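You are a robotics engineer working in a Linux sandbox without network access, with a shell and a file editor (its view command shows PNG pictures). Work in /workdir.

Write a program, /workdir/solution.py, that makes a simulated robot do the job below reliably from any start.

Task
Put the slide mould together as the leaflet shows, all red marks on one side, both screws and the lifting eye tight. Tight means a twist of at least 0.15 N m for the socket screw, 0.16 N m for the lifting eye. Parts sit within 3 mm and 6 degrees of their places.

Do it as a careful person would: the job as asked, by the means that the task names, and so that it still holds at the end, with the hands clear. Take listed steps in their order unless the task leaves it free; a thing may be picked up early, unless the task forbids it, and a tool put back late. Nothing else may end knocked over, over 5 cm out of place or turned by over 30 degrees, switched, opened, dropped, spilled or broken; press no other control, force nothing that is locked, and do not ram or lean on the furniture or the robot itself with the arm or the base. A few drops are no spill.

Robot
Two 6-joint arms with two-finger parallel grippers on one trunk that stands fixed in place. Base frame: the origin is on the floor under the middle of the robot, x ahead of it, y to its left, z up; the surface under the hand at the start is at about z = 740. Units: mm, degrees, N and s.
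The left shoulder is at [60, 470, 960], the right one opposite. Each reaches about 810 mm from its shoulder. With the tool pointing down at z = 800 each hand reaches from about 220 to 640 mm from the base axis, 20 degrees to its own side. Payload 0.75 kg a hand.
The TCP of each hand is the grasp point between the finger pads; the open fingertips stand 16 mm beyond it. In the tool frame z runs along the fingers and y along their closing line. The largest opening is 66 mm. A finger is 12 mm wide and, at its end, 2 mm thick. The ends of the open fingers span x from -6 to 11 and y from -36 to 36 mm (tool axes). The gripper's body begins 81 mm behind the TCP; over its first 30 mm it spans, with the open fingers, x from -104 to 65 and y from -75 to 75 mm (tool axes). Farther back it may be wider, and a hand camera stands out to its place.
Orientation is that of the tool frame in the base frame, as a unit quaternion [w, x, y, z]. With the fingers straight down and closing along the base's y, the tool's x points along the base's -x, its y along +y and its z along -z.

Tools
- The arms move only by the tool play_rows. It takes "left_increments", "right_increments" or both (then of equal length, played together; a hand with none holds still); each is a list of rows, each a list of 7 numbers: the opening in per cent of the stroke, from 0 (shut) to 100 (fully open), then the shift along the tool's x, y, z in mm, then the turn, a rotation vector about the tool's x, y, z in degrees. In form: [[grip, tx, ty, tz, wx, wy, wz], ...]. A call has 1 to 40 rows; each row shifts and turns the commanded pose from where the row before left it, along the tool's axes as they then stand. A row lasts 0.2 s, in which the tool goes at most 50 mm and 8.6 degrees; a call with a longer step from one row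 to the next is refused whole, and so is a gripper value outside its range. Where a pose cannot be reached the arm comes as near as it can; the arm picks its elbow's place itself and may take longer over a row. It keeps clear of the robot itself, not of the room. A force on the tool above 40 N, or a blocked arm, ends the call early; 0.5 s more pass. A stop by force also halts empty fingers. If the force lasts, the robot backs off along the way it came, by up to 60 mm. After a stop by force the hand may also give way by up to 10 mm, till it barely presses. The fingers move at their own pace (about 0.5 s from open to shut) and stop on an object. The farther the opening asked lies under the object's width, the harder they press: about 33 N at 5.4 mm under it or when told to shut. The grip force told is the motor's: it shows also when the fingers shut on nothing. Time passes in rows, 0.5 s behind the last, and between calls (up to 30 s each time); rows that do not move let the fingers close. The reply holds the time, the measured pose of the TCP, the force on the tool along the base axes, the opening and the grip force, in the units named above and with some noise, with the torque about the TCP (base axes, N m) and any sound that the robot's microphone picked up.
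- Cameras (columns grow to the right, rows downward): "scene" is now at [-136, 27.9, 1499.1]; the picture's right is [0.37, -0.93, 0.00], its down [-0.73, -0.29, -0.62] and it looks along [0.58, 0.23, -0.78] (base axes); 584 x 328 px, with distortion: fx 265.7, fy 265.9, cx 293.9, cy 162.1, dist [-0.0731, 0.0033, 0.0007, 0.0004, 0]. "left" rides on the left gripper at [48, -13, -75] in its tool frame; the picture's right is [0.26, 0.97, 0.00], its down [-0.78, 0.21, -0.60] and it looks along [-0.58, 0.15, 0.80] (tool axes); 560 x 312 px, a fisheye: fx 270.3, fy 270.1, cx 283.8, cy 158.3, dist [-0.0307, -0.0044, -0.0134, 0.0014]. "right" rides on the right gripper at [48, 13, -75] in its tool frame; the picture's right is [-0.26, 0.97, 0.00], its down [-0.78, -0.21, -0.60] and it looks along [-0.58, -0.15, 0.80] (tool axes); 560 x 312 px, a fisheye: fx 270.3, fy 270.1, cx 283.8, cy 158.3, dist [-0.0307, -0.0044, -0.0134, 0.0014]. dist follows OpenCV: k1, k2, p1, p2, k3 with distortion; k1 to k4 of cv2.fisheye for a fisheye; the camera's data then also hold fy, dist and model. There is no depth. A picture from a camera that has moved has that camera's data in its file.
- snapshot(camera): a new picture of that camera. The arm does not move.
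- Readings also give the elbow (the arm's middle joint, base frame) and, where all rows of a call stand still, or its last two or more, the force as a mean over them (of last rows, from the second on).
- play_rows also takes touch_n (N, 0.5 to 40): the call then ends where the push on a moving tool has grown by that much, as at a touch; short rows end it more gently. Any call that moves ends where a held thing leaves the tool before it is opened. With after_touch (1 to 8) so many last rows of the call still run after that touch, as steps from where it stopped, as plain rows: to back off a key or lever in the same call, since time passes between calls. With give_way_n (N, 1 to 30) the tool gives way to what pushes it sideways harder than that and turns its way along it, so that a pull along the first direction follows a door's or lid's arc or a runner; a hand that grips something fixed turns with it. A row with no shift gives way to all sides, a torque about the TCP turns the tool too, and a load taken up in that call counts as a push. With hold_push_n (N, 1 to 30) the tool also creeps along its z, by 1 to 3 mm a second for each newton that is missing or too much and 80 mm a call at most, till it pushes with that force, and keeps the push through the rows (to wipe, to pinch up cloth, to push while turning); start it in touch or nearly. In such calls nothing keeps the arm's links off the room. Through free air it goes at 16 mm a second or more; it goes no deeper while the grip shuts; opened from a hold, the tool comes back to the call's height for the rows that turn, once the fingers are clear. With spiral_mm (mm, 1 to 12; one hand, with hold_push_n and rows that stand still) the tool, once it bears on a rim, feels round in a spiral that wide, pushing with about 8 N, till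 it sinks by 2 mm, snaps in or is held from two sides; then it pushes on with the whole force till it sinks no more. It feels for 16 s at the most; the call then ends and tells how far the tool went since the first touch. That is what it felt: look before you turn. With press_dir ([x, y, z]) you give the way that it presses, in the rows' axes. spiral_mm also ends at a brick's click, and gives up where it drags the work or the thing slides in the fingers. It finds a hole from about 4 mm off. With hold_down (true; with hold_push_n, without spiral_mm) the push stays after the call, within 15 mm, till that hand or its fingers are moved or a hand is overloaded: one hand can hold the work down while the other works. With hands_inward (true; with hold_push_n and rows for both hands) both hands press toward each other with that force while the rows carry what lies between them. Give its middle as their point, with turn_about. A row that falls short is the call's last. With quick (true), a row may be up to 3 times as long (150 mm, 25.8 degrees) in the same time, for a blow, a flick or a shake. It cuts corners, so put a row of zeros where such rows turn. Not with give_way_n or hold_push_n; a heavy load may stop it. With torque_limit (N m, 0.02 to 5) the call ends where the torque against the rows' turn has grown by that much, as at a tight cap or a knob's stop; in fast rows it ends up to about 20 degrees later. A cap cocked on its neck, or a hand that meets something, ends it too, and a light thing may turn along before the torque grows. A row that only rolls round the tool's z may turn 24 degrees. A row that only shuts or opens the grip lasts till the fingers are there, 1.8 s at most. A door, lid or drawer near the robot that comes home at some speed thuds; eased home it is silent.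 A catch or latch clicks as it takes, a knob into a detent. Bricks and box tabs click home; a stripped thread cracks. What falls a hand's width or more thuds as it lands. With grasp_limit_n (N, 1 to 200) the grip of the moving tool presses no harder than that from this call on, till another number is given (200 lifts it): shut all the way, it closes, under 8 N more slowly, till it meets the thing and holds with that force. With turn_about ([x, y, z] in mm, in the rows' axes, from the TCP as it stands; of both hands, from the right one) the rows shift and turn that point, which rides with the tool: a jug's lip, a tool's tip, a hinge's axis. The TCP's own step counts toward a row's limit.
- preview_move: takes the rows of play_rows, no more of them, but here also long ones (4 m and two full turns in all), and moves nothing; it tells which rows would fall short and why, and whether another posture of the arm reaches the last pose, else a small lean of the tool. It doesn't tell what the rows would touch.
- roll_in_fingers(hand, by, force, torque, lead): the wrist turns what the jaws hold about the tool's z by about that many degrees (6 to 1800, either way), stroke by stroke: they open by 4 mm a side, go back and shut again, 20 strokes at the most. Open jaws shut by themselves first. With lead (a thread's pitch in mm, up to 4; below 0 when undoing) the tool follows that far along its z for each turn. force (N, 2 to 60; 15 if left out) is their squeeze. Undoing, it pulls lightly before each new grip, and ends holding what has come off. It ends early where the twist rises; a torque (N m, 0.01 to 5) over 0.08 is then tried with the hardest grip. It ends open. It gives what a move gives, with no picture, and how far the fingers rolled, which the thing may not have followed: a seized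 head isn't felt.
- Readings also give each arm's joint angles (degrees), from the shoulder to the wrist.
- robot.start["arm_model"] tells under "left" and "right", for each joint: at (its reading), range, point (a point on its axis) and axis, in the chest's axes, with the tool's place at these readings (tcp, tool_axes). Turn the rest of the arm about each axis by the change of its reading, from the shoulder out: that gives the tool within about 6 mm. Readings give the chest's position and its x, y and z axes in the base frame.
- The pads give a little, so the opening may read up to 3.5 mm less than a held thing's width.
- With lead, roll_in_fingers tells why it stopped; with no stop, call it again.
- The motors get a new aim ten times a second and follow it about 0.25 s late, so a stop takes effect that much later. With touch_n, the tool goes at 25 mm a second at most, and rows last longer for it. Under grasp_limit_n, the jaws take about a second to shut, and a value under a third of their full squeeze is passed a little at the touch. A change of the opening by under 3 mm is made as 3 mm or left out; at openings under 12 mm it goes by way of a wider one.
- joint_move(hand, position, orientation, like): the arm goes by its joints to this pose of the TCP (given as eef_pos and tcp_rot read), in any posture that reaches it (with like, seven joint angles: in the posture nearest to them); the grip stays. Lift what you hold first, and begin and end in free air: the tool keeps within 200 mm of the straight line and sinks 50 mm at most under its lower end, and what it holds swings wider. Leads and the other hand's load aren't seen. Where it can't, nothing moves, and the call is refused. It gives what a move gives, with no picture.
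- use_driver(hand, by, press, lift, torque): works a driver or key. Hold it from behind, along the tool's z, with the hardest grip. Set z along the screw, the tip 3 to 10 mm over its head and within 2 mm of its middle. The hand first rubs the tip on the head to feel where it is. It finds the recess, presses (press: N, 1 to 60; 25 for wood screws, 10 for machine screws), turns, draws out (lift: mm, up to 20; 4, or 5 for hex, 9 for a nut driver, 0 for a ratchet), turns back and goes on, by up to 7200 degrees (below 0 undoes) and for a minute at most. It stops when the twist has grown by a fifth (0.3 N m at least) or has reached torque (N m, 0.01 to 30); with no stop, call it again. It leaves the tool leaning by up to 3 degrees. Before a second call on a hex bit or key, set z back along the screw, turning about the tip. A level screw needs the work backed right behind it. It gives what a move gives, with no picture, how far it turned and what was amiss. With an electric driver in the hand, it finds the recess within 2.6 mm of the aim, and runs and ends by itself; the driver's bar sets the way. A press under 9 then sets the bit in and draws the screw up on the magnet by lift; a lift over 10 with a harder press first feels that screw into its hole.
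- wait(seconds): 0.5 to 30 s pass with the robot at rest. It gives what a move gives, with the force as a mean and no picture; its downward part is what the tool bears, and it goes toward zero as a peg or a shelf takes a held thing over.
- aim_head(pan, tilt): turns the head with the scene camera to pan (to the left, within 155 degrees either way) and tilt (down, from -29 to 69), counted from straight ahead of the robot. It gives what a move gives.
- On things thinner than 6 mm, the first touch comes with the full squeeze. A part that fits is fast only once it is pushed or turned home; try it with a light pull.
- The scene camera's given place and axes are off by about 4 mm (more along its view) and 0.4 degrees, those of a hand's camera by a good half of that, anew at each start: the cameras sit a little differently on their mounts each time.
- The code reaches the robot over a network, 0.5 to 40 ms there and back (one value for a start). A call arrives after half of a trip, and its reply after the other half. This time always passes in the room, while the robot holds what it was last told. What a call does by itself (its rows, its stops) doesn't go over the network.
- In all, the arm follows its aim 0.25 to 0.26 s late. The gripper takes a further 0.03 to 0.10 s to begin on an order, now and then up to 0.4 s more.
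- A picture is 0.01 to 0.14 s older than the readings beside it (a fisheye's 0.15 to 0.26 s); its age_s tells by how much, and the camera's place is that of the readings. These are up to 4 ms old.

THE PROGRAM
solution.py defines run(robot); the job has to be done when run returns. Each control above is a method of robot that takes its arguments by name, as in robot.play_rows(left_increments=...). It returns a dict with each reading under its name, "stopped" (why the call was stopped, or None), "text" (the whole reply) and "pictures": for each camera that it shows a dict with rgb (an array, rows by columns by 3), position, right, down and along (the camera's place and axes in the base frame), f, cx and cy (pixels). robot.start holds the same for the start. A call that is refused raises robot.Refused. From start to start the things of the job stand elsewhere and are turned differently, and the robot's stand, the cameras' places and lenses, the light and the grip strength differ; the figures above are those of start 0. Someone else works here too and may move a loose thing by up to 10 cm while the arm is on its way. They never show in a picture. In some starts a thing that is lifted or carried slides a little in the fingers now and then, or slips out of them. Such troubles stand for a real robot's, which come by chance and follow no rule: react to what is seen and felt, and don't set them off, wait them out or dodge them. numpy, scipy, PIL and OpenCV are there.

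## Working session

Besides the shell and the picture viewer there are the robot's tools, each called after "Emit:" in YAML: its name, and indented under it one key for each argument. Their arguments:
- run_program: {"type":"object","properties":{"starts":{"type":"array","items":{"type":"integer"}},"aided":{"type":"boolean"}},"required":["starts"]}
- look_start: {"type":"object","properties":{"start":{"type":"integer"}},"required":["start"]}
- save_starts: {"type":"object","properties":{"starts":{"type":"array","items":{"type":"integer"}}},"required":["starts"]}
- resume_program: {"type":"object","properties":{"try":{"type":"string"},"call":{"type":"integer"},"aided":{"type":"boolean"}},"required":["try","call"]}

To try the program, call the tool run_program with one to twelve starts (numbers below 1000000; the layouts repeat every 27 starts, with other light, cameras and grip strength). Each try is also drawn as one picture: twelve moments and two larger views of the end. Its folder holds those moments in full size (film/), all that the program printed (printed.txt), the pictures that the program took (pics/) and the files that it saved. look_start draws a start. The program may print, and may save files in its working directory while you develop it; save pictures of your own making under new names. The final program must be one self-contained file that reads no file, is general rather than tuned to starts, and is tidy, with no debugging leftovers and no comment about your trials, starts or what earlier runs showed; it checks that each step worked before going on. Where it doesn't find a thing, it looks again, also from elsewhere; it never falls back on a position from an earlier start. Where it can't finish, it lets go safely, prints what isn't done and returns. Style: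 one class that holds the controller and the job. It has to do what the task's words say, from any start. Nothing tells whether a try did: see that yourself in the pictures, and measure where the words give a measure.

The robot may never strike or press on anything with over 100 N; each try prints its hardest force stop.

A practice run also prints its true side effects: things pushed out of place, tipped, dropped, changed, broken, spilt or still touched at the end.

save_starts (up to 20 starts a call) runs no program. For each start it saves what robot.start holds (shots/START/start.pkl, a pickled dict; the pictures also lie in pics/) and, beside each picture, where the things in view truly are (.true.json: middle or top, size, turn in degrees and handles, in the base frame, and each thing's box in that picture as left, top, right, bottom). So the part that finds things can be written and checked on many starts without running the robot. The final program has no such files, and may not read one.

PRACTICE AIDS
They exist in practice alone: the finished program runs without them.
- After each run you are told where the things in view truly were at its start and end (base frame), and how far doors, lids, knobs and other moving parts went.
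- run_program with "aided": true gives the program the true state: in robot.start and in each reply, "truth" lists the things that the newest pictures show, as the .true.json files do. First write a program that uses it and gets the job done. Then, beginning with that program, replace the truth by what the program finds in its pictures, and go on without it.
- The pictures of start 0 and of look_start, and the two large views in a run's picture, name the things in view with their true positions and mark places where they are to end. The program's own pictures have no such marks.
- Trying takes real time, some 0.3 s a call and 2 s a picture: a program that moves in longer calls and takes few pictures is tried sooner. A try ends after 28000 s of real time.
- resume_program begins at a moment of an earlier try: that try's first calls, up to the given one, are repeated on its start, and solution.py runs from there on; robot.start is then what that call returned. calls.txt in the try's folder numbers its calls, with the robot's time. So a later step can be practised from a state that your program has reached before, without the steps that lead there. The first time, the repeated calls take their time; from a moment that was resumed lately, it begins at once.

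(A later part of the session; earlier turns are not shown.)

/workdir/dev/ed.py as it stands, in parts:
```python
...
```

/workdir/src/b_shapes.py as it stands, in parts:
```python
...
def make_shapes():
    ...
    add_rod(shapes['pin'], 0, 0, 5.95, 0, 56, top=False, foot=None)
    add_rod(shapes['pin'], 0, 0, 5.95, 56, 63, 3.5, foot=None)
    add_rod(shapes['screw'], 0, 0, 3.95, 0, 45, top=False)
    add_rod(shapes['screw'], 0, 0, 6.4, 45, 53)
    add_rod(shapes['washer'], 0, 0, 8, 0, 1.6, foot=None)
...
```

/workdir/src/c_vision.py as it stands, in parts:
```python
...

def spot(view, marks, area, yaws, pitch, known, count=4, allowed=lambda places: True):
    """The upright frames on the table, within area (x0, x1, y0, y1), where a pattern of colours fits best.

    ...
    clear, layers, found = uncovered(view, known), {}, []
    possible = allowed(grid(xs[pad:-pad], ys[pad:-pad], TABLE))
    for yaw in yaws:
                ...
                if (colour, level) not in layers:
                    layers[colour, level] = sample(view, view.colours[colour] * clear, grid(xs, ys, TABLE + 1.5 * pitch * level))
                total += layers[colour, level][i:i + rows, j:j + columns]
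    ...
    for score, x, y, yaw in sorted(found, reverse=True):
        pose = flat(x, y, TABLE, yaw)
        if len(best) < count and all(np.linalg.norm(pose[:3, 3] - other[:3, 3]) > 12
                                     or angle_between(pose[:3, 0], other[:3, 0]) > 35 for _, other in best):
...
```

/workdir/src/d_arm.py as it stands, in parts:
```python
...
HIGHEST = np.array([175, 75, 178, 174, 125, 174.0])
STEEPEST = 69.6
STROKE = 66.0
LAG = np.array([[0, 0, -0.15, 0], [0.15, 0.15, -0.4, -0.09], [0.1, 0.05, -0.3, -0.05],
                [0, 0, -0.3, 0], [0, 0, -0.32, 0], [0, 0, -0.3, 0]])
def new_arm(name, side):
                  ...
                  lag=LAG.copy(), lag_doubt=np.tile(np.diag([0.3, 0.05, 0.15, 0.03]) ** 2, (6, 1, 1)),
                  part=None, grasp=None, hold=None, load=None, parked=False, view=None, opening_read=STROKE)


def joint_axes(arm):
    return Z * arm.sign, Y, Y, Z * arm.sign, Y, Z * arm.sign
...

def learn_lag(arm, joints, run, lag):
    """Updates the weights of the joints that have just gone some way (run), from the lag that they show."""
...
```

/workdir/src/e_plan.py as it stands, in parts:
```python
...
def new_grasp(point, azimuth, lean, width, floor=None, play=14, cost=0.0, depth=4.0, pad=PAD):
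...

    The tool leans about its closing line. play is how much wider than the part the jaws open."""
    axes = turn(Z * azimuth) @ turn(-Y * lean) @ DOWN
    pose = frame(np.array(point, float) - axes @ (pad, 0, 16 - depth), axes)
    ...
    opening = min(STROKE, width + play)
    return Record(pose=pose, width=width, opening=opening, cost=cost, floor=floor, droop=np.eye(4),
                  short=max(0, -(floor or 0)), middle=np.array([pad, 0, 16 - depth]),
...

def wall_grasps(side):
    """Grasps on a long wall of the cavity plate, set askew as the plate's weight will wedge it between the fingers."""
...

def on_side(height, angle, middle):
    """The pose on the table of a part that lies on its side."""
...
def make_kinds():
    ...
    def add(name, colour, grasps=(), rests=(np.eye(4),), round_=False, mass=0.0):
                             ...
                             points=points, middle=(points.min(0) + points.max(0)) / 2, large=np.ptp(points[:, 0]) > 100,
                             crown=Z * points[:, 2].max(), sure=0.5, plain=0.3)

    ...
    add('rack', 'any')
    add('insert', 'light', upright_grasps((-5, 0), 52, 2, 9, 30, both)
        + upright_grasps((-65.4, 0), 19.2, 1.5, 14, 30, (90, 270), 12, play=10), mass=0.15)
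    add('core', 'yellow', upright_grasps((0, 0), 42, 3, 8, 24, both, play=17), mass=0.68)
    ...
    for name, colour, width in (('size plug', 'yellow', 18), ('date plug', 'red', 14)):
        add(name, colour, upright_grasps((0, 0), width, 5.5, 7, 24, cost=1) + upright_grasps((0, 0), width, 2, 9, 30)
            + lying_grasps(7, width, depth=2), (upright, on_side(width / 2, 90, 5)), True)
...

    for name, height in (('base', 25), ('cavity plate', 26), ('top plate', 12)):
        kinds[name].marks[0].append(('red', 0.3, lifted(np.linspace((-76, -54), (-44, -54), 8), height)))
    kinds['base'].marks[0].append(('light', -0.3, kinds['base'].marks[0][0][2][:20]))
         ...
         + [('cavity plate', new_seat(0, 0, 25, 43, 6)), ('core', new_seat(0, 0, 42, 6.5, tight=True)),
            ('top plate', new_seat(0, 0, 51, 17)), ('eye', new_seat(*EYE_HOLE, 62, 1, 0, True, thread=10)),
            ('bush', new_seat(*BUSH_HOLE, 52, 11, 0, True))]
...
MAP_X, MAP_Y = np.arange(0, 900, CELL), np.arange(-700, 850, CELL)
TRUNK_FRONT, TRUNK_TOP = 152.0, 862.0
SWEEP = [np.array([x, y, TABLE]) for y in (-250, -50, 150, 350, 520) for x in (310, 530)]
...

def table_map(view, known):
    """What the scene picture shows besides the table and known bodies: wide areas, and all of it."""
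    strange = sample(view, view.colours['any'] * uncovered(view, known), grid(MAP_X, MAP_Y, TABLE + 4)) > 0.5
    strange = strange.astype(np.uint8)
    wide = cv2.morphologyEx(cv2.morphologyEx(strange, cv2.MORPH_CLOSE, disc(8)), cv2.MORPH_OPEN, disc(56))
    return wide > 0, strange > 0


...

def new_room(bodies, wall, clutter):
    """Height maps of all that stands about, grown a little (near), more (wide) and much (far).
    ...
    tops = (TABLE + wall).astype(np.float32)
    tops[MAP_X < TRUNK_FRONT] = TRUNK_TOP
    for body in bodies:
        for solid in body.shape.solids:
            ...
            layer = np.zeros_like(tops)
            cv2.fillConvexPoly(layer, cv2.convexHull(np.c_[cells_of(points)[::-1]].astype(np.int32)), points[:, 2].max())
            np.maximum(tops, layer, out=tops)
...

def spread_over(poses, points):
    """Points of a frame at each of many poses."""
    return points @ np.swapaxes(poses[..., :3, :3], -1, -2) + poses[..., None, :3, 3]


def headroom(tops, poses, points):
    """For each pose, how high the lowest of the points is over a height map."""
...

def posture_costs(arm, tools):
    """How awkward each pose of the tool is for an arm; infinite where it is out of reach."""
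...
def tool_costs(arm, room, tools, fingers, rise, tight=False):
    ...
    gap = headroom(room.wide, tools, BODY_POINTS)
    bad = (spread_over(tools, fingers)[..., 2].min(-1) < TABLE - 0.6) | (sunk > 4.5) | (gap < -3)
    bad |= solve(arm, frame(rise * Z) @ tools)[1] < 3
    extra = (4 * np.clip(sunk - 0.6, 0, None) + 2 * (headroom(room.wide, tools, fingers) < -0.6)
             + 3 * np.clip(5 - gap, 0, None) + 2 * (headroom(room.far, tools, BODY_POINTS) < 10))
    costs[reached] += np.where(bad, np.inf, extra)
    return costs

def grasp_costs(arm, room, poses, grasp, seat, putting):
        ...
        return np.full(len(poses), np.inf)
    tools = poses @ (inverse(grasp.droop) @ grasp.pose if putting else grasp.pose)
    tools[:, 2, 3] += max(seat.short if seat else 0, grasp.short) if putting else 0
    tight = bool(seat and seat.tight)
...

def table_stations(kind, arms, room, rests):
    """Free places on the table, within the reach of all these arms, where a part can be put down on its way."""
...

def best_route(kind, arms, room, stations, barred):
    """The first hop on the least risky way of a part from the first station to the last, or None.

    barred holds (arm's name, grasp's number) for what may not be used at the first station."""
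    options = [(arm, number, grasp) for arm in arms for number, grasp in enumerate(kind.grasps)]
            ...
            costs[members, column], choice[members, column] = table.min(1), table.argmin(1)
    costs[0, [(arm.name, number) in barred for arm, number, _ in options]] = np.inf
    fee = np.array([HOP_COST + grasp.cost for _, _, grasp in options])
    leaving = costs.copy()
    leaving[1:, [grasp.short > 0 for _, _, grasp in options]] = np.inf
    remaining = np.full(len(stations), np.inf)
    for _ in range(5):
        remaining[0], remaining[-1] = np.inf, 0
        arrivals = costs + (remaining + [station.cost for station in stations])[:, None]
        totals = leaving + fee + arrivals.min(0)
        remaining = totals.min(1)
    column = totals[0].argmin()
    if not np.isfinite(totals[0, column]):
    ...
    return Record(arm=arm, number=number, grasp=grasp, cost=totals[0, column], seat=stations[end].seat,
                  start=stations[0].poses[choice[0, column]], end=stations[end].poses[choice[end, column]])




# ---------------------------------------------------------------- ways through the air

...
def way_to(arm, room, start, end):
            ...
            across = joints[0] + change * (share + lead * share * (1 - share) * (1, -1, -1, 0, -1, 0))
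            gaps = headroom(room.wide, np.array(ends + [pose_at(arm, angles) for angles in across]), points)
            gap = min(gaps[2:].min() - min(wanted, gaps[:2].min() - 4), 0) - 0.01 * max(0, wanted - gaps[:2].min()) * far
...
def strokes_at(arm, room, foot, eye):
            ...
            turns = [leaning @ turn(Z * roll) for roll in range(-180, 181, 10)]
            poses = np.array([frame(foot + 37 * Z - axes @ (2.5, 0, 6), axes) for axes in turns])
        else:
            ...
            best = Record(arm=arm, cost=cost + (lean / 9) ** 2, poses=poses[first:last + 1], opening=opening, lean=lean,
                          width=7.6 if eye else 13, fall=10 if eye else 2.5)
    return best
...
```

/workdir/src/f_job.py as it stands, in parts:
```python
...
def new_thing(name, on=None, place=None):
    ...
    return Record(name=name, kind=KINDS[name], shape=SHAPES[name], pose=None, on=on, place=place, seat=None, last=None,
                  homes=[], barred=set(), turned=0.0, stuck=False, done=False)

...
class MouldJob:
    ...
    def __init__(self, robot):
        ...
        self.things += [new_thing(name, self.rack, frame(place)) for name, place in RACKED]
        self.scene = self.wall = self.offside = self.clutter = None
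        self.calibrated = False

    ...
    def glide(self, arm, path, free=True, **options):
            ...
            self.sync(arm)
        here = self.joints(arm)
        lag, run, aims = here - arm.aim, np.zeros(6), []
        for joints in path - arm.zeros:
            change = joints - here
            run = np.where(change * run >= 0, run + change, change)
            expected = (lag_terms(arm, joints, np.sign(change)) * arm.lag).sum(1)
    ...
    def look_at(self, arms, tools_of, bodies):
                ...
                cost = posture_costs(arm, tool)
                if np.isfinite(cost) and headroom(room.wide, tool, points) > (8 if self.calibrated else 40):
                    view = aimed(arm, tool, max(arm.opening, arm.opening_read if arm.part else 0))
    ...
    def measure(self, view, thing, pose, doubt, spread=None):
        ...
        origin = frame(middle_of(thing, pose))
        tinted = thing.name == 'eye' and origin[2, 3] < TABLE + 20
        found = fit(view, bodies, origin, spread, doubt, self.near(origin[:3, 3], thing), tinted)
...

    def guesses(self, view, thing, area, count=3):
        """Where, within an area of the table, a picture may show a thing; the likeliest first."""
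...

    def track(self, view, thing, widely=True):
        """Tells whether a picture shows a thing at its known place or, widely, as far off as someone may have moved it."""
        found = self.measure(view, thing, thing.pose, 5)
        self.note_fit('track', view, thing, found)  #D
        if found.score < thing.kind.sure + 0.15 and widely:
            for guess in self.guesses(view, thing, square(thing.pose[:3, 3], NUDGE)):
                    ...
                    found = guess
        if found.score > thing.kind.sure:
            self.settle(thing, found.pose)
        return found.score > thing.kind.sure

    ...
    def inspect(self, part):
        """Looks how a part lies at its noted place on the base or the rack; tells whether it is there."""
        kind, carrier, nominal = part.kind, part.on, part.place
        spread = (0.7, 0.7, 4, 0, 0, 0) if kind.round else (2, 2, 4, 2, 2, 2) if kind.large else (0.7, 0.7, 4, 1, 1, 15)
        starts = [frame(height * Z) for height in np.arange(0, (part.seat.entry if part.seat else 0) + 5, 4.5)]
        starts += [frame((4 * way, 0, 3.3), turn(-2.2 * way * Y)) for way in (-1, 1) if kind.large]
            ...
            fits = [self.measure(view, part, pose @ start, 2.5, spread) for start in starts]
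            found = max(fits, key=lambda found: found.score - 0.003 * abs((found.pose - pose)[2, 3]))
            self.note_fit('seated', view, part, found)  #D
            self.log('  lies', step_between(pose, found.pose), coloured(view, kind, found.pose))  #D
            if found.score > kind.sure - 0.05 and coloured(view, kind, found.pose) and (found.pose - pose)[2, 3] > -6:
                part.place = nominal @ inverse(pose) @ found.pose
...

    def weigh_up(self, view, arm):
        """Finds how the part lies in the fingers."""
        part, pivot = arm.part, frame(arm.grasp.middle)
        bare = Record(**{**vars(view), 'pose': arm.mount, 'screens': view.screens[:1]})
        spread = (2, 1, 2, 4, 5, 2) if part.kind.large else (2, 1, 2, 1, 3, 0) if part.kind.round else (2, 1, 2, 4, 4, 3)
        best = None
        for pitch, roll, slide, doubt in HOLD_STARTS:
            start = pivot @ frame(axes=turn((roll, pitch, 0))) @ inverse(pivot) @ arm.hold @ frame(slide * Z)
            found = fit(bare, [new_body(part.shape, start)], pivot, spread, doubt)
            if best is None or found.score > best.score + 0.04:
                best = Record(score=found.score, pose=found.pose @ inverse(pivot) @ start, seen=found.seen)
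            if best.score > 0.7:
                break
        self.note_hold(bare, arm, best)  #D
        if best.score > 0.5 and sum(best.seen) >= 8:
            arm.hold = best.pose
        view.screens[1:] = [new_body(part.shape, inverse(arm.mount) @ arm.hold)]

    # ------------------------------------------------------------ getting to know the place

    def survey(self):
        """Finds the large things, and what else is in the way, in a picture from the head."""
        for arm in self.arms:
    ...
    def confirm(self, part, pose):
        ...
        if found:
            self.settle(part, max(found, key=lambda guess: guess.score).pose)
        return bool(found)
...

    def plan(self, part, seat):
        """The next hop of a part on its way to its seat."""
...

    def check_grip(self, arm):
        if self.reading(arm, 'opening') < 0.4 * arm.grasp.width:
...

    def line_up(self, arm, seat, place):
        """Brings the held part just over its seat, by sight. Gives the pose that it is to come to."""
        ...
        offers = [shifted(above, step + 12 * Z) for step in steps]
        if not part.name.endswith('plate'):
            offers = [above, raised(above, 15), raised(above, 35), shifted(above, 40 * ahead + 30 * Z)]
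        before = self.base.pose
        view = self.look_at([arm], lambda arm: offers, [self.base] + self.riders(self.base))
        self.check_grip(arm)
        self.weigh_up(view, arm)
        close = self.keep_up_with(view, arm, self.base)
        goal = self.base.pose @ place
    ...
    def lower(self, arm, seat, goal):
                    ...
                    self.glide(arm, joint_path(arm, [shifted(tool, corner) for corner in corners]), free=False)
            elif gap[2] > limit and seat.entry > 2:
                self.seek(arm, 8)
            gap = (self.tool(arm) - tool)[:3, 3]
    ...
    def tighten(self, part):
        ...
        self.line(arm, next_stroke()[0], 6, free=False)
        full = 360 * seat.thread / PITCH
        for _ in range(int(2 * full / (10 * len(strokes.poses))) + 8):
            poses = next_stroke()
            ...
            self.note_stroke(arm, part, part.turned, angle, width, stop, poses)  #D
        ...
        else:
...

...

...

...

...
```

View /workdir/v/a.png

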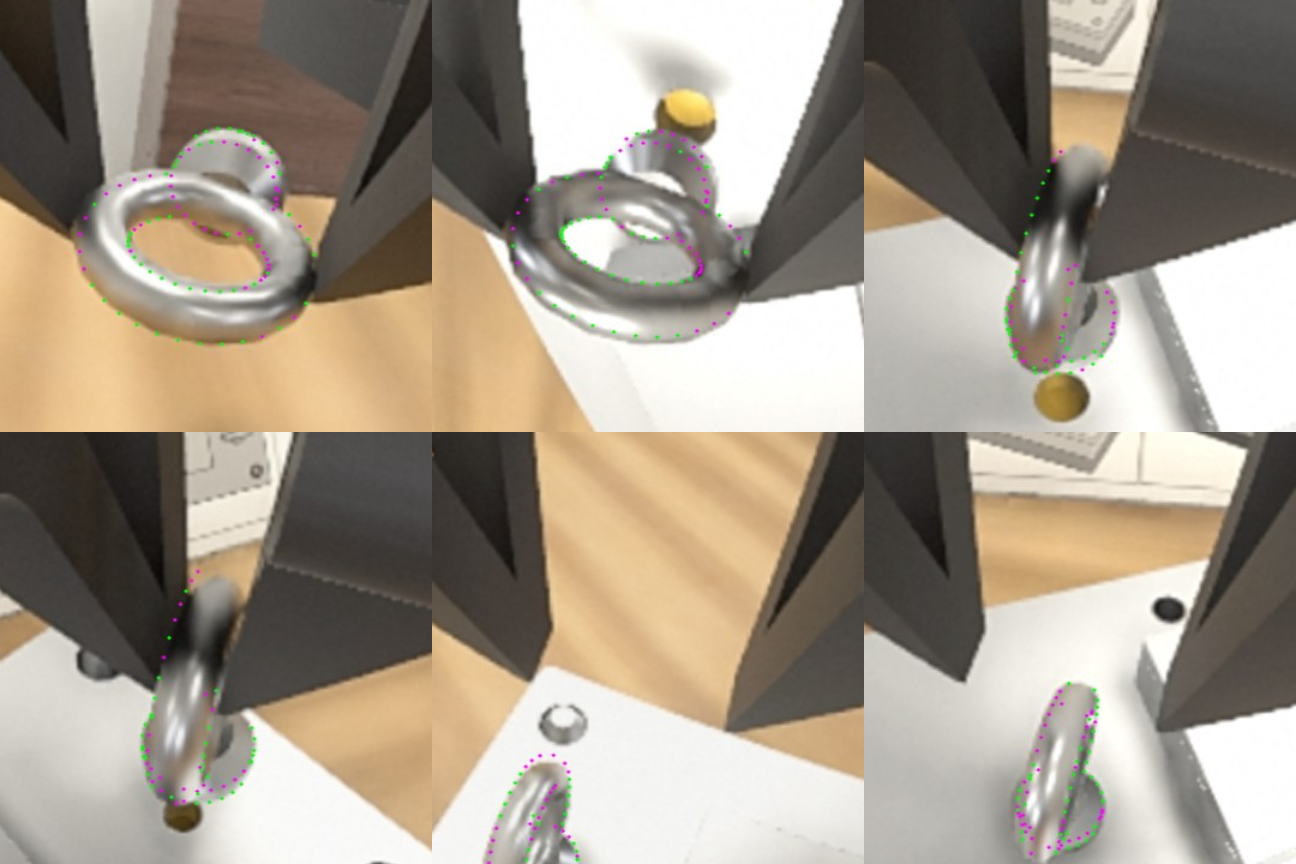

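```bash
cd /workdir; cp -r src old/src3; cat > /tmp/e1.py <<'EOF'
exec(open('/workdir/dev/ed.py').read())
# pin foot
sub("""    add_rod(shapes['pin'], 0, 0, 5.95, 56, 63, 3.5, foot=None)
""","""    add_rod(shapes['pin'], 0, 0, 5.95, 56, 63, 3.5, foot=None)
    add_ring(shapes['pin'], 0, 0, 0, 5.4, 'foot')
""")
# shoulder
sub("STEEPEST = 69.6\n","STEEPEST = 69.6\nLIFTABLE = 12.6\n")
sub("part=None, grasp=None, hold=None, load=None,","part=None, route=None, grasp=None, hold=None, gripped=None, load=None,")
sub('''def learn_lag(''','''def strain(arm, tools, load):
    """Gravity's torque on the shoulder (N m) at each of many poses. Above LIFTABLE it can hold and sink, but not lift."""
    pitch = np.radians(solve(arm, tools)[0][..., 1])
    hand, wrist, weight = np.moveaxis(spread_over(inverse(arm.root) @ tools, [(70 - HAND) * Z, -HAND * Z, load.place]), -2, 0)
    outward = unit(wrist * (1, 1, 0))
    elbow = UPPER_ARM[0] * np.cos(pitch) + UPPER_ARM[2] * np.sin(pitch)
    return 0.00981 * (0.75 * elbow + ((0.35 * wrist + 1.1 * hand + load.mass * weight) * outward).sum(-1))


def spare_shoulder(arm, here, path):
    """Joint angles along the same way of the TCP, with the tool tilted wherever the shoulder would have to lift too much."""
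    eased = [here]
    for joints in path:
        frames = links(arm, joints)
        if joints[1] < eased[-1][1] and strain(arm, frames[-1], arm.load) > LIFTABLE:
            tools = np.array([frame(frames[-1][:3, 3], turn(frames[1][:3, 1] * angle) @ frames[-1][:3, :3])
                              for angle in np.arange(0, 20, 0.25)])
            options, spare = solve(arm, tools)
            enough = (options[:, 1] >= eased[-1][1]) | (np.r_[spare[1:], 0] < 3)
            joints = options[enough.argmax()]
        eased.append(joints)
    return np.array(eased[1:])


def learn_lag(''')
sub('''def spread_over(poses, points):
    """Points of a frame at each of many poses."""
    return points @ np.swapaxes(poses[..., :3, :3], -1, -2) + poses[..., None, :3, 3]


''','')
sub('''def joint_axes(arm):''','''def spread_over(poses, points):
    """Points of a frame at each of many poses."""
    return np.asarray(points) @ np.swapaxes(poses[..., :3, :3], -1, -2) + poses[..., None, :3, 3]


def joint_axes(arm):''')
# grasps: held instead of droop
sub("return Record(pose=pose, width=width, opening=opening, cost=cost, floor=floor, droop=np.eye(4),",
    "return Record(pose=pose, held=pose, width=width, opening=opening, cost=cost, floor=floor,")
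sub("The tool leans about its closing line. play is how much wider than the part the jaws open.",
    "The tool leans about its closing line. play is how much wider than the part the jaws open.\n    held is the tool's pose once the part hangs in the fingers.")
span('def wall_grasps(side):','def on_side(','''def off_centre(grasps, aside, cost):
    """The same grasps with the jaws set aside along their closing line, so that they draw the part to them as they shut."""
    return [Record(**{**vars(grasp), 'pose': grasp.pose @ frame(aside * Y), 'cost': grasp.cost + cost}) for grasp in grasps]


def wall_grasps(side):
    """Grasps on a long wall of the cavity plate, whose weight will wedge it askew between the fingers.

    The best are set askew from the start; the others keep the hand farther in over the plate."""
    wall = frame((3.5, 43.7 * side, 13))
    askew = shifted(wall, 1.5 * side * Y) @ frame(axes=turn(Z * 6 * side) @ turn(-X * 7 * side)) @ inverse(wall)
    droop = wall @ frame(axes=turn(-X * 2 * side)) @ inverse(wall)
    grasps = []
    for grasp, wide in zip(*(upright_grasps(wall[:2, 3], 34.5, 1, 5, 18, (0, 180), play=play) for play in (14, 32))):
        pose = askew @ grasp.pose
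        grasp.pose = raised(pose, 0.6 - carry(pose, grasp.fingers)[:, 2].min())
        grasp.held = wide.held = droop @ grasp.pose
        grasp.cost += 2 * (pose[0, 0] < 0)
        grasps += [grasp] + off_centre([wide], -12 * side * np.sign(pose[1, 1]), 6 + 2 * (pose[0, 0] < 0))
    return grasps


''')
sub("""    add('insert', 'light', upright_grasps((-5, 0), 52, 2, 9, 30, both)
""","""    across = upright_grasps((-5, 0), 52, 2, 9, 30, both)
    add('insert', 'light', across + off_centre(across, 4.5, 6) + off_centre(across, -4.5, 6)
""")
sub("upright_grasps((0, 0), width, 5.5, 7, 24, cost=1) + upright_grasps((0, 0), width, 2, 9, 30)",
    "upright_grasps((0, 0), width, 6.2, 7, 24, cost=1) + upright_grasps((0, 0), width, 2, 9, 30)")
sub("('eye', new_seat(*EYE_HOLE, 62, 1, 0, True, thread=10))","('eye', new_seat(*EYE_HOLE, 57.5, 5.5, 0, True, thread=5.5))")
# trunk
sub("TRUNK_FRONT, TRUNK_TOP = 152.0, 862.0","TRUNK_FRONT, TRUNK_TOP = 152.0, 872.0\nTRUNK_GUARD = np.array([(x, side * y, -63) for x, y in ((75, 0), (45, 72), (0, 95), (-40, 78), (-45, 0)) for side in (1, -1)])")
sub("    tops[MAP_X < TRUNK_FRONT] = TRUNK_TOP\n","")
sub('''def posture_costs(''','''def trunk_gap(poses, points=TRUNK_GUARD):
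    """For each pose, how far the points keep from the robot's trunk."""
    there = spread_over(poses, points)
    return np.maximum(there[..., 0] - TRUNK_FRONT, there[..., 2] - TRUNK_TOP).min(-1)


def clearance(room, poses, points):
    """For each pose of the tool, how far the points are over all that stands about, and the hand from the trunk."""
    return np.minimum(headroom(room.wide, poses, points), np.minimum(trunk_gap(poses, points), trunk_gap(poses)))


def posture_costs(''')
sub("""(sunk > 4.5) | (gap < -3)
    bad |= solve(arm, frame(rise * Z) @ tools)[1] < 3
""","""(sunk > 4.5) | (gap < -3)
    bad |= (solve(arm, frame(rise * Z) @ tools)[1] < 3) | (trunk_gap(tools) < -5)
""")
sub("""2 * (headroom(room.far, tools, BODY_POINTS) < 10))
""","""2 * (headroom(room.far, tools, BODY_POINTS) < 10)
             + 8 * ramp(trunk_gap(tools), 12, -5))
""")
sub("    tools = poses @ (inverse(grasp.droop) @ grasp.pose if putting else grasp.pose)\n","    tools = poses @ (grasp.held if putting else grasp.pose)\n")
sub("gaps = headroom(room.wide, np.array(ends + [pose_at(arm, angles) for angles in across]), points)","gaps = clearance(room, np.array(ends + [pose_at(arm, angles) for angles in across]), points)")
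sub("headroom(room.wide, tool, points) > (8 if self.calibrated else 40)","clearance(room, tool, points) > (8 if self.calibrated else 40)")
sub('''    strange = strange.astype(np.uint8)
''','''    strange = strange.astype(np.uint8)
    for body in known:
        cv2.fillConvexPoly(strange, outline_of(carry(body.pose, body.kind.points)), 0)
''')
sub("cv2.fillConvexPoly(layer, cv2.convexHull(np.c_[cells_of(points)[::-1]].astype(np.int32)), points[:, 2].max())","cv2.fillConvexPoly(layer, outline_of(points), points[:, 2].max())")
sub('''def table_map(''','''def outline_of(points):
    return cv2.convexHull(np.c_[cells_of(points)[::-1]].astype(np.int32))


def table_map(''')
# stations
span('def table_stations(','def best_route(','''def table_stations(kind, centres, room, rests):
    """Free places on the table, near to all these centres, where a part can be put down on its way."""
    places = grid(np.arange(240, 560, 20), np.arange(-400, 640, 20), TABLE).reshape(-1, 3)
    farthest = np.max([np.linalg.norm(places[:, :2] - centre[:2], axis=1) for centre in centres], 0)
    free = room.free[cells_of(places)]
    rank = np.maximum(farthest, 450 * (len(centres) > 1)) - 1.5 * np.minimum(free, 100 if kind.large else 50)
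    chosen = []
    for index in np.argsort(rank):
        if free[index] > 14 and all(np.linalg.norm(places[index] - other) > 35 for other in chosen):
            chosen.append(places[index])
    stations = []
    for rest in rests:
        spinning = kind.round and abs(rest[2, 2]) > 0.9
        for place in chosen[:14]:
            for yaw in [0] if spinning else range(0, 360, 20):
                pose = flat(*place, yaw) @ rest
                gap = room.free[cells_of(carry(pose, kind.points))].min()
                if gap > 6:
                    poses = spins_of(pose, 15 if spinning else 90) if kind.round else [pose]
                    stations.append(new_station(poses, cost=4 * ramp(gap, 35, 6)))
    return stations


def load_of(kind, hold):
    return Record(place=carry(hold, kind.middle), mass=kind.mass)


def best_slide(arm, room, tool):
    """The shift over the table that best eases the lifting of the part which the tool has just gripped."""
    rim = carry(tool @ arm.hold, np.vstack([arm.part.kind.points, arm.part.shape.edges[::4, :3]]))
    least = min(6, room.free[cells_of(rim)].min())
    best = (np.maximum(strain(arm, tool, arm.load), LIFTABLE - 0.7), np.zeros(3))
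    for angle in range(0, 360, 15):
        for length in range(12, 160, 12):
            shift = turn(Z * angle) @ X * length
            there = shifted(tool, shift)
            if room.free[cells_of(rim + shift)].min() < least or tool_costs(arm, room, there[None], arm.grasp.snug, 45)[0] > 20:
                break
            best = min(best, (np.maximum(strain(arm, there, arm.load), LIFTABLE - 0.7) + length / 500, shift), key=lambda pair: pair[0])
    return best[1]


''')
sub('''    leaving[1:, [grasp.short > 0 for _, _, grasp in options]] = np.inf
''','''    leaving[1:, [grasp.short > 0 for _, _, grasp in options]] = np.inf
    for column, (arm, _, grasp) in enumerate(options if kind.mass > 0.5 else []):
        tools = np.array([station.poses[index] for station, index in zip(stations, choice[:, column])]) @ grasp.held
        torques = strain(arm, tools, load_of(kind, inverse(grasp.held)))
        leaving[:, column] += 4 * ramp(torques, LIFTABLE - 1, LIFTABLE) + 10 * ramp(torques, LIFTABLE, LIFTABLE + 1.5)
''')
sub('''end=stations[end].poses[choice[end, column]])




''','''end=stations[end].poses[choice[end, column]])


''')
# ---- job
sub('''        here = self.joints(arm)
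        lag, run, aims = here - arm.aim, np.zeros(6), []
''','''        here = self.joints(arm)
        if arm.load and arm.load.mass > 0.5:
            path = spare_shoulder(arm, here + arm.zeros, path)
        lag, run, aims = here - arm.aim, np.zeros(6), []
''')
span("    def weigh_up(self, view, arm):","    # ------------------------------------------------------------ getting to know",'''    def weigh_up(self, view, arm):
        """Finds how the part lies in the fingers: about as it was gripped, unless it has clearly slid since."""
        part, pivot = arm.part, frame(arm.grasp.middle)
        bare = Record(**{**vars(view), 'pose': arm.mount, 'screens': view.screens[:1]})
        spread = (2, 1, 2, 4, 5, 2) if part.kind.large else (2, 1, 2, 1, 3, 0) if part.kind.round else (2, 1, 2, 4, 4, 3)
        best = None
        for pitch, roll, slide, doubt in HOLD_STARTS:
            start = pivot @ frame(axes=turn((roll, pitch, 0))) @ inverse(pivot) @ arm.gripped @ frame(slide * Z)
            firm = (1, 1, 0.25, 1, 0.5, 1) if part.name == 'eye' else 1
            found = fit(bare, [new_body(part.shape, start)], pivot, np.multiply(spread, firm), doubt)
            if best is None or found.score > best.score + 0.04 + 0.06 * (part.name == 'eye'):
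                best = Record(score=found.score, pose=found.pose @ inverse(pivot) @ start, seen=found.seen, slid=bool(best))
            if best.score > 0.7:
                break
        self.note_hold(bare, arm, best)  #D
        if best.score > part.kind.sure and sum(best.seen) >= 8:
            arm.hold = best.pose
            if best.slid or part.kind.large:
                arm.gripped = best.pose
        view.screens[1:] = [new_body(part.shape, inverse(arm.mount) @ arm.hold)]

''')
sub('''        kind, carrier, nominal = part.kind, part.on, part.place
''','''        kind, carrier, seat = part.kind, part.on, part.seat
        nominal = seat.place @ flat(0, 0, 0, yaw_of(part.place) * seat.spins) if seat else part.place
''')
sub("np.arange(0, (part.seat.entry if part.seat else 0) + 5, 4.5)]","(np.arange(-seat.thread, seat.entry + 5, 4.5) if seat else [0, 4])]")
sub("coloured(view, kind, found.pose) and (found.pose - pose)[2, 3] > -6:","coloured(view, kind, found.pose) and (found.pose - pose)[2, 3] > -9:")
sub("0.003 * abs((found.pose - pose)[2, 3]))","0.003 * abs((found.pose - pose @ inverse(nominal) @ part.place)[2, 3]))")
span("    def plan(self, part, seat):","    def check_grip(",'''    def meets_trunk(self, arm, tool):
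        """Asks the robot whether its own body is in the way of a pose."""
        if trunk_gap(tool) > 30:
            return False
        if arm.aim is None:
            self.sync(arm)
        joints = solve(arm, tool)[0] - arm.zeros
        aim = joints - (lag_terms(arm, joints, np.sign(joints - solve(arm, raised(tool, 20))[0] + arm.zeros)) * arm.lag).sum(1)
        step = step_between(pose_at(arm.told, arm.aim), shifted(pose_at(arm.told, aim), -2 * X))
        return "robot's body" in self.call('preview_move', **{f'{arm.name}_increments': [[100, *step]]})['text']

    def plan(self, part, seat):
        """The next hop of a part on its way to its seat."""
        kind, room = part.kind, self.room(part)
        goal = self.base.pose @ seat.place
        stations = [new_station(spins_of(part.pose) if kind.round else [part.pose], part.seat)]
        centres = [part.pose[:3, 3]] if part.name.endswith('plate') else [arm.root[:3, 3] for arm in self.arms]
        stations += table_stations(kind, centres, room, kind.rests[:1])
        if part.name == 'eye':
            stations += [new_station([pose], EYE_STAND) for pose in spins_of(self.base.pose @ EYE_STAND.place)]
        stations.append(new_station(spins_of(goal) if seat.spins else [goal], seat))
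        routes = best_routes(kind, self.arms, room, stations)
        for route in sorted(routes, key=lambda route: route.cost + 15 * part.tried.count((route.arm.name, route.number))):
            if not self.meets_trunk(route.arm, route.start @ route.grasp.pose):
                self.note_route(part, route)  #D
                return route
        raise RuntimeError(f'there is no way to take the {part.name} to its place')

    def come_down(self, arm, part, grasp, tool):
        """Lowers the open fingers round a part, and does it again if they come to rest too far off."""
        for _ in range(3):
            self.line(arm, raised(tool, -3.5 if grasp.floor == 0 else 0), 6, free=grasp.floor != 0)
            error = tool[:3, :3].T @ (self.tool(arm) - tool)[:3, 3]
            height = (self.tool(arm) - tool)[2, 3]
            self.log('  at grasp', error, height)  #D
            if abs(error[0]) < 2.5 and (-1.8 < height < 2.2 or part.kind.large or grasp.floor == 0 and height < 1):
                break
            self.line(arm, raised(tool, 14), 5)
        else:
            self.line(arm, tool, 5, free=False)
        if (self.tool(arm) - tool)[2, 3] > 3.5:
            raise RuntimeError(f'the fingers did not get down to the {part.name}')

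    def take(self, part, route):
        """Picks a part up. Gives False if it has been moved, so that the plan no longer holds."""
        arm, grasp = route.arm, route.grasp
        spin, planned = inverse(part.pose) @ route.start, route.start @ grasp.pose
        top = carry(route.start, part.kind.points)[:, 2].max()
        clear = max(25, top - carry(planned, TIPS)[:, 2].min() + 9)
        arm.opening = grasp.opening
        backs = [(90, 0, -95), (60, 0, -130), (0, 0, -100)] if part.kind.large else [(0, 0, -HOVER), (30, 0, -HOVER - 20)]
        offers = [moved(planned, (*back, 0, 0, 0)) for back in backs] + [raised(planned, HOVER + 25), raised(planned, 150)]
        before, view = part.pose, self.look_at([arm], lambda arm: offers, [part])
        if not self.keep_up_with(view, arm, part.on or part):
            return False
        if part.on and not self.sight(view, part) and not self.inspect(part):
            self.uproot(part)
            raise RuntimeError(f'the {part.name} is not where it was')
        pose = part.pose
        if part.kind.round and abs(before[2, 2]) > 0.9:
            spin = frame(axes=pose[:3, :3].T @ route.start[:3, :3])
        tool = pose @ spin @ grasp.pose
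        if np.linalg.norm(tool[:3, 3] - planned[:3, 3]) > 12 or np.linalg.norm(step_between(planned, tool)[3:]) > 12:
            return False
        part.tried.append((arm.name, route.number))
        if np.linalg.norm((self.tool(arm) - tool)[:2, 3]) > 12:
            self.travel(arm, raised(tool, max(clear, 0.8 * (self.tool(arm) - tool)[2, 3])))
        self.line(arm, raised(tool, clear), 10)
        view = self.look(arm)
        if not self.track(view, part.on or part, widely=False) or part.on and not self.sight(view, part):
            return False
        pose = part.pose @ spin
        self.come_down(arm, part, grasp, pose @ grasp.pose)
        width = self.grip(arm, 0)
        self.log('  shut', width, 'of', grasp.width)  #D
        if not -5 < width - grasp.width < 2.5:
            self.grip(arm, grasp.opening)
            raise RuntimeError(f'the fingers did not close on the {part.name} as they should')
        offset = carry(inverse(self.tool(arm)) @ pose @ grasp.pose, grasp.middle) - grasp.middle
        arm.hold = arm.gripped = frame(offset * (1, 0, 1)) @ inverse(grasp.held)
        arm.part, arm.route, arm.grasp = part, route, grasp
        height, on_table = max(45, part.seat.entry + 25 if part.seat else 0), part.on is None
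        self.uproot(part)
        part.tried.clear()
        part.stuck, part.turned = False, 0.0
        arm.load = load_of(part.kind, arm.hold)
        if part.kind.mass > 0.5 and on_table:
            self.draw_in(arm)
        self.rise(arm, height)
        self.check_grip(arm)
        self.weigh_up(self.look(arm), arm)
        return True

    def draw_in(self, arm):
        """Slides a gripped part over the table to where the shoulder can lift it."""
        tool = self.tool(arm)
        shift = best_slide(arm, self.room(), tool)
        self.log('  strain', strain(arm, tool, arm.load), 'slide', shift)  #D
        if shift.any():
            load, arm.load = arm.load, None
            try:
                self.line(arm, shifted(tool, shift), 6, free=False)
            finally:
                arm.load = load if arm.part else None
            self.log('  slid', (self.tool(arm) - tool)[:3, 3], strain(arm, self.tool(arm), load))  #D

''')
sub("homes=[], barred=set(), turned=0.0","homes=[], tried=[], turned=0.0")
sub('''def best_route(kind, arms, room, stations, barred):
    """The first hop on the least risky way of a part from the first station to the last, or None.

    barred holds (arm's name, grasp's number) for what may not be used at the first station."""''','''def best_routes(kind, arms, room, stations):
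    """For each arm and grasp that can take a part at the first station, the first hop on its least risky way to the last."""''')
sub("    costs[0, [(arm.name, number) in barred for arm, number, _ in options]] = np.inf\n","")
span("    column = totals[0].argmin()","# ---------------------------------------------------------------- ways through",'''    return [Record(arm=arm, number=number, grasp=grasp, cost=totals[0, column], seat=stations[end].seat,
                   start=stations[0].poses[choice[0, column]], end=stations[end].poses[choice[end, column]])
            for column, ((arm, number, grasp), end) in enumerate(zip(options, arrivals.argmin(0)))
            if np.isfinite(totals[0, column])]


''')
sub('''        if not part.name.endswith('plate'):
            offers = [above, raised(above, 15), raised(above, 35), shifted(above, 40 * ahead + 30 * Z)]
''','''        if not part.name.endswith('plate'):
            offers = [above, raised(above, 15), raised(above, 35), shifted(above, 40 * ahead + 30 * Z)]
        if strain(arm, above, arm.load) > LIFTABLE - 0.5:
            lowest = max(solve(arm, raised(above, 12))[0][1], self.joints(arm)[1] + arm.zeros[1]) + 0.3
            offers = [raised(offer, height) for height in (0, 25, 50, 75) for offer in offers + [shifted(above, -110 * ahead)]]
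            offers = [offer for offer in offers if solve(arm, within_reach(arm, offer))[0][1] < lowest]
''')
sub('''            if gap[2] > limit and seat.entry > 2:
                arm.load''','''            if (gap[2] > limit or np.hypot(*gap[:2]) > 5) and seat.entry > 2:
                arm.load''')
sub("            if stop and part.turned > 0.6 * full and angle < 35:\n                break\n",
"            stops = stops + 1 if stop and angle < 15 else 0\n            if stops == 2:\n                break\n")
sub("        full = 360 * seat.thread / PITCH\n","        full, stops = 360 * seat.thread / PITCH, 0\n")
sub("width=7.6 if eye else 13, fall=10 if eye else 2.5)","width=7.6 if eye else 13, fall=4.5 if eye else 2.5)")
sub("poses = np.array([frame(foot + 37 * Z - axes","poses = np.array([frame(foot + 41.5 * Z - axes")
span("    def hop(self, part, seat):","    def assemble(",'''    def hop(self, part, seat):
        """Takes a part one hop toward its seat; once it is seen to be home there, it is done."""
        route = next((arm.route for arm in self.arms if arm.part is part), None)
        if not route:
            for thing in [self.base] + [home.on for home in part.homes] + [part.on, part]:
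                if thing and thing.pose is None:
                    self.find(thing)
            if part.seat is not seat or part.stuck:
                if part.kind.mass > 0.5:
                    self.survey()
                route = self.plan(part, seat)
                if not self.take(part, route):
                    return
        if route and route.seat:
            self.put_in(route.arm, route.seat, route.end)
        elif route:
            self.set_down(route.arm, route.end)
        if part.seat is seat:
            self.finish(part)

    def recover(self):
        """Puts down what a hand still holds, where there is room and strength for that, and lifts the hands clear."""
        for arm in self.arms:
            if arm.part:
                self.check_grip(arm)
                kind, room = arm.part.kind, self.room()
                arm.load = load_of(kind, arm.hold)
                self.rise(arm, 20)
                stations = table_stations(kind, [self.tool(arm)[:3, 3]], room, kind.rests)
                costs = [grasp_costs(arm, room, station.poses, arm.grasp, None, True) + station.cost for station in stations]
                best = min(range(len(costs)), key=lambda index: costs[index].min(), default=None)
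                if best is not None and np.isfinite(costs[best].min()) and strain(arm, self.tool(arm), arm.load) < LIFTABLE + 0.5:
                    self.set_down(arm, stations[best].poses[costs[best].argmin()])
            elif not arm.parked:
                self.grip(arm, max(arm.opening, min(STROKE, self.reading(arm, 'opening') + 6)))
                self.rise(arm, 50)

''')
EOF
python3 /tmp/e1.py && grep -n "def ramp" -A4 src/*.py | cut -c1-150; grep -n "def unit" -A3 src/*.py; grep -n "droop\|barred" src/*.py dev/g_debug.py dev/p4.py | cut -c1-160
```

```text
src/a_geom.py:81:def ramp(value, low, high):
src/a_geom.py-82-    return np.clip((value - low) / (high - low), 0, 1)
src/a_geom.py-83-
src/a_geom.py-84-
src/a_geom.py-85-def unit(vector):
src/a_geom.py:85:def unit(vector):
src/a_geom.py-86-    return vector / (np.linalg.norm(vector, axis=-1, keepdims=True) + 1e-12)
src/a_geom.py-87-
src/a_geom.py-88-
src/e_plan.py:65:    droop = wall @ frame(axes=turn(-X * 2 * side)) @ inverse(wall)
src/e_plan.py:70:        grasp.held = wide.held = droop @ grasp.pose
```

```bash
cd /workdir; cat > /tmp/e2.py <<'EOF'
exec(open('/workdir/dev/ed.py').read())
sub('''def spot(view, marks, area, yaws, pitch, known, count=4, allowed=lambda places: True):
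    """The upright frames on the table, within area (x0, x1, y0, y1), where a pattern of colours fits best.''',
'''def spot(view, marks, area, yaws, pitch, known, count=4, allowed=lambda places: True, floor=TABLE):
    """The upright frames at the height floor, within area (x0, x1, y0, y1), where a pattern of colours fits best.''')
sub("possible = allowed(grid(xs[pad:-pad], ys[pad:-pad], TABLE))","possible = allowed(grid(xs[pad:-pad], ys[pad:-pad], floor))")
sub("grid(xs, ys, TABLE + 1.5 * pitch * level))","grid(xs, ys, floor + 1.5 * pitch * level))")
sub("        pose = flat(x, y, TABLE, yaw)\n        if len(best)","        pose = flat(x, y, floor, yaw)\n        if len(best)")
sub("tinted = thing.name == 'eye' and origin[2, 3] < TABLE + 20","tinted = thing.name == 'eye' and pose[2, 2] < 0.7")
span("    def guesses(self, view, thing, area, count=3):","    def track(",'''    def grounds(self, thing, area):
        """The level places within an area on which a thing may lie: the table and, for a small part, the large things."""
        grounds = [Record(on=None, floor=TABLE, area=area, others=self.standing(thing),
                          allowed=lambda places: thing.kind.large | ~self.offside[cells_of(places)])]
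        large = [other for other in self.standing(thing) if other.kind.deck and not thing.kind.large]
        tops = heights_of(large, self.wall)
        for other in large:
            floor, points = other.pose[2, 3] + other.kind.deck, carry(other.pose, other.kind.points)
            low, high = np.maximum(points.min(0)[:2], area[::2]), np.minimum(points.max(0)[:2], area[1::2])
            if (low < high).all():
                others = [body for body in self.standing(thing)
                          if body is not other and carry(body.pose, body.kind.crown)[2] > floor + 1]
                grounds.append(Record(on=other.on or other, floor=floor, area=(low[0], high[0], low[1], high[1]), others=others,
                                      allowed=lambda places: np.abs(tops[cells_of(places)] - places[..., 2]) < 1))
        return grounds

    def guesses(self, view, thing, area, count=3):
        """Where, within an area, a picture may show a thing; the likeliest first."""
        kind, found = thing.kind, []
        for index, rest in enumerate(kind.rests):
            long = np.ptp(carry(rest, kind.points)[:, :2], axis=0).max() > 50
            turns = [0] if kind.round and abs(rest[2, 2]) > 0.9 else range(0, 360, 5 if long else 15)
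            pitch = 3 if kind.large else 1.25 if view.fisheye else 2
            spots = [(*place, ground.on) for ground in self.grounds(thing, area) for place in spot(
                view, self.marks(thing, index), ground.area, turns, pitch, ground.others, count, ground.allowed, ground.floor)]
            for colour, pose, on in sorted(spots, key=lambda place: -place[0])[:count]:
                found.append(self.measure(view, thing, pose @ rest, 2.5 * pitch))
                found[-1].colour, found[-1].on = colour, on
        found.sort(key=lambda guess: -guess.score - guess.colour)
        self.note_guesses(view, thing, found)  #D
        return found

    def adopt(self, thing, guess):
        """Notes that a thing lies where a guess has it."""
        thing.on, thing.place = guess.on, guess.on and inverse(guess.on.pose) @ guess.pose
        self.settle(thing, guess.pose)

''')
sub('''        found = self.measure(view, thing, thing.pose, 5)
''','''        found = self.measure(view, thing, thing.pose, 5)
        found.on = None
''')
sub('''        if found.score > thing.kind.sure:
            self.settle(thing, found.pose)
''','''        if found.score > thing.kind.sure:
            self.adopt(thing, found)
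''')
sub("            self.settle(part, max(found, key=lambda guess: guess.score).pose)","            self.adopt(part, max(found, key=lambda guess: guess.score))")
span('def new_room(','def headroom(','''def heights_of(bodies, wall):
    """A height map of the leaflets and some bodies."""
    tops = (TABLE + wall).astype(np.float32)
    for body in bodies:
        for solid in body.shape.solids:
            points = carry(body.pose, solid.points)
            layer = np.zeros_like(tops)
            cv2.fillConvexPoly(layer, outline_of(points), points[:, 2].max())
            np.maximum(tops, layer, out=tops)
    return tops


def new_room(bodies, wall, clutter):
    """Height maps of all that stands about, grown a little (near), more (wide) and much (far).

    free tells how far each place is from anything, known or not."""
    tops = heights_of(bodies, wall)
    taken = (tops > TABLE + 0.5) | (cv2.dilate(clutter.astype(np.uint8), np.ones((31, 31))) > 0)
    return Record(near=cv2.dilate(tops, disc(4)), wide=cv2.dilate(tops, disc(12)), far=cv2.dilate(tops, np.ones((21, 21))),
                  free=cv2.distanceTransform((~taken).astype(np.uint8), cv2.DIST_L2, 3) * CELL)


''')
sub("crown=Z * points[:, 2].max(), sure=0.5, plain=0.3)","crown=Z * points[:, 2].max(), deck=0, sure=0.5, plain=0.3)")
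sub("""    for name, height in (('base', 25), ('cavity plate', 26), ('top plate', 12)):
""","""    kinds['rack'].deck = 22
    for name, height in (('base', 25), ('cavity plate', 26), ('top plate', 12)):
        kinds[name].deck = height
""")
sub('''        self.wall, self.clutter = np.zeros((len(MAP_X), len(MAP_Y))), np.zeros((len(MAP_X), len(MAP_Y)), bool)
        self.offside = self.clutter
''','')
sub('''        self.scene = self.wall = self.offside = self.clutter = None
        self.calibrated = False''','''        self.wall = np.zeros((len(MAP_X), len(MAP_Y)))
        self.offside = self.clutter = self.wall > 0
        self.scene, self.calibrated = None, False''')
sub('''                self.recover()
                for arm in self.arms:
                    self.park(arm)
''','''                self.recover()
                for arm in self.arms:
                    if arm.part:
                        self.lay_down(arm)
                    self.park(arm)
''')
sub('''    def line_up(self''','''    def lay_down(self, arm):
        """Lowers the held part till it rests on whatever is under it, and lets go."""
        tool, arm.load = self.tool(arm), None
        height = headroom(self.room().near, tool @ arm.hold, arm.part.kind.points)
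        self.line(arm, raised(tool, -height - 3), 5, free=False, touch_n=8)
        self.let_go(arm, self.tool(arm) @ arm.hold)

    def line_up(self''')
EOF
python3 /tmp/e2.py; cat dev/p4.py
```

```text
exec(open('dev/lib.py').read())
arms=[new_arm('left',1),new_arm('right',-1)]
def world(i):
    T=TRUTH[i];W={}
    for k in ('base','top plate','cavity plate','core','insert','bush'): W[k]=[flat(*T[k][0]['centre'][:2],TABLE,T[k][0]['yaw'])]
    W['eye']=[flat(*T['eye'][0]['centre'][:2],TABLE,T['eye'][0]['yaw'])@KINDS['eye'].rests[0]]
    K=tpose(T['size plug'][0])@flat(-25,50,-22);W['rack']=[K]
    for n,p in RACKED: W.setdefault(n,[]).append(K@frame(p))
    return [Record(name=k,shape=SHAPES[k],pose=P,done=False) for k,L in W.items() for P in L]
maps=[]
for i in map(int,sys.argv[1:] or range(27)):
    W=world(i);v,H=survey(i);B=[b for b in W if b.name in('base','top plate','cavity plate','core')];f=fit(v,B,v.pose,(6,6,8,.5,.5,.5),12);v.pose=v.pose@inverse(f.pose)@v.pose
    wide,strange=table_map(v,W);wall=back_wall(wide);base=W[0];s='%2d '%i;t=time.time()
    for name,seat in STEPS:
        part=next(b for b in W if b.name==name and not b.done);kind=KINDS[name];s+=' |'+name[:2];on=None
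        for hop in range(6):
            room=new_room([b for b in W if b is not part],wall,strange)
            if not maps or maps[-1][0]!=i: maps.append((i,room))
            goal=base.pose@seat.place
            st=[new_station(spins_of(part.pose) if kind.round else [part.pose],on)]+table_stations(kind,arms,room,kind.rests[:1])
            if name=='eye': st+=[new_station([P],EYE_STAND) for P in spins_of(base.pose@EYE_STAND.place)]
            st.append(new_station(spins_of(goal) if seat.spins else [goal],seat))
            r=best_route(kind,arms,room,st,set())
            if r is None: s+=' NONE';part.pose=goal;break
            s+=' %s%d'%(r.arm.name[0].upper(),angle_between((r.start@r.grasp.pose)[:3,2],-Z))+('(%d)'%r.cost if hop==0 else '');part.pose=r.end;on=r.seat
            if r.seat is seat: break
        part.done=True
    print(s,'%ds'%(time.time()-t),flush=True)
sheet([np.dstack([np.clip((r.near-740)*2,0,255),np.clip(r.free*2,0,255),np.clip((r.near-740)*8,0,255)]).astype(np.uint8)[::-2,::-2] for i,r in maps[:16]],4,labels=[m[0] for m in maps])
```

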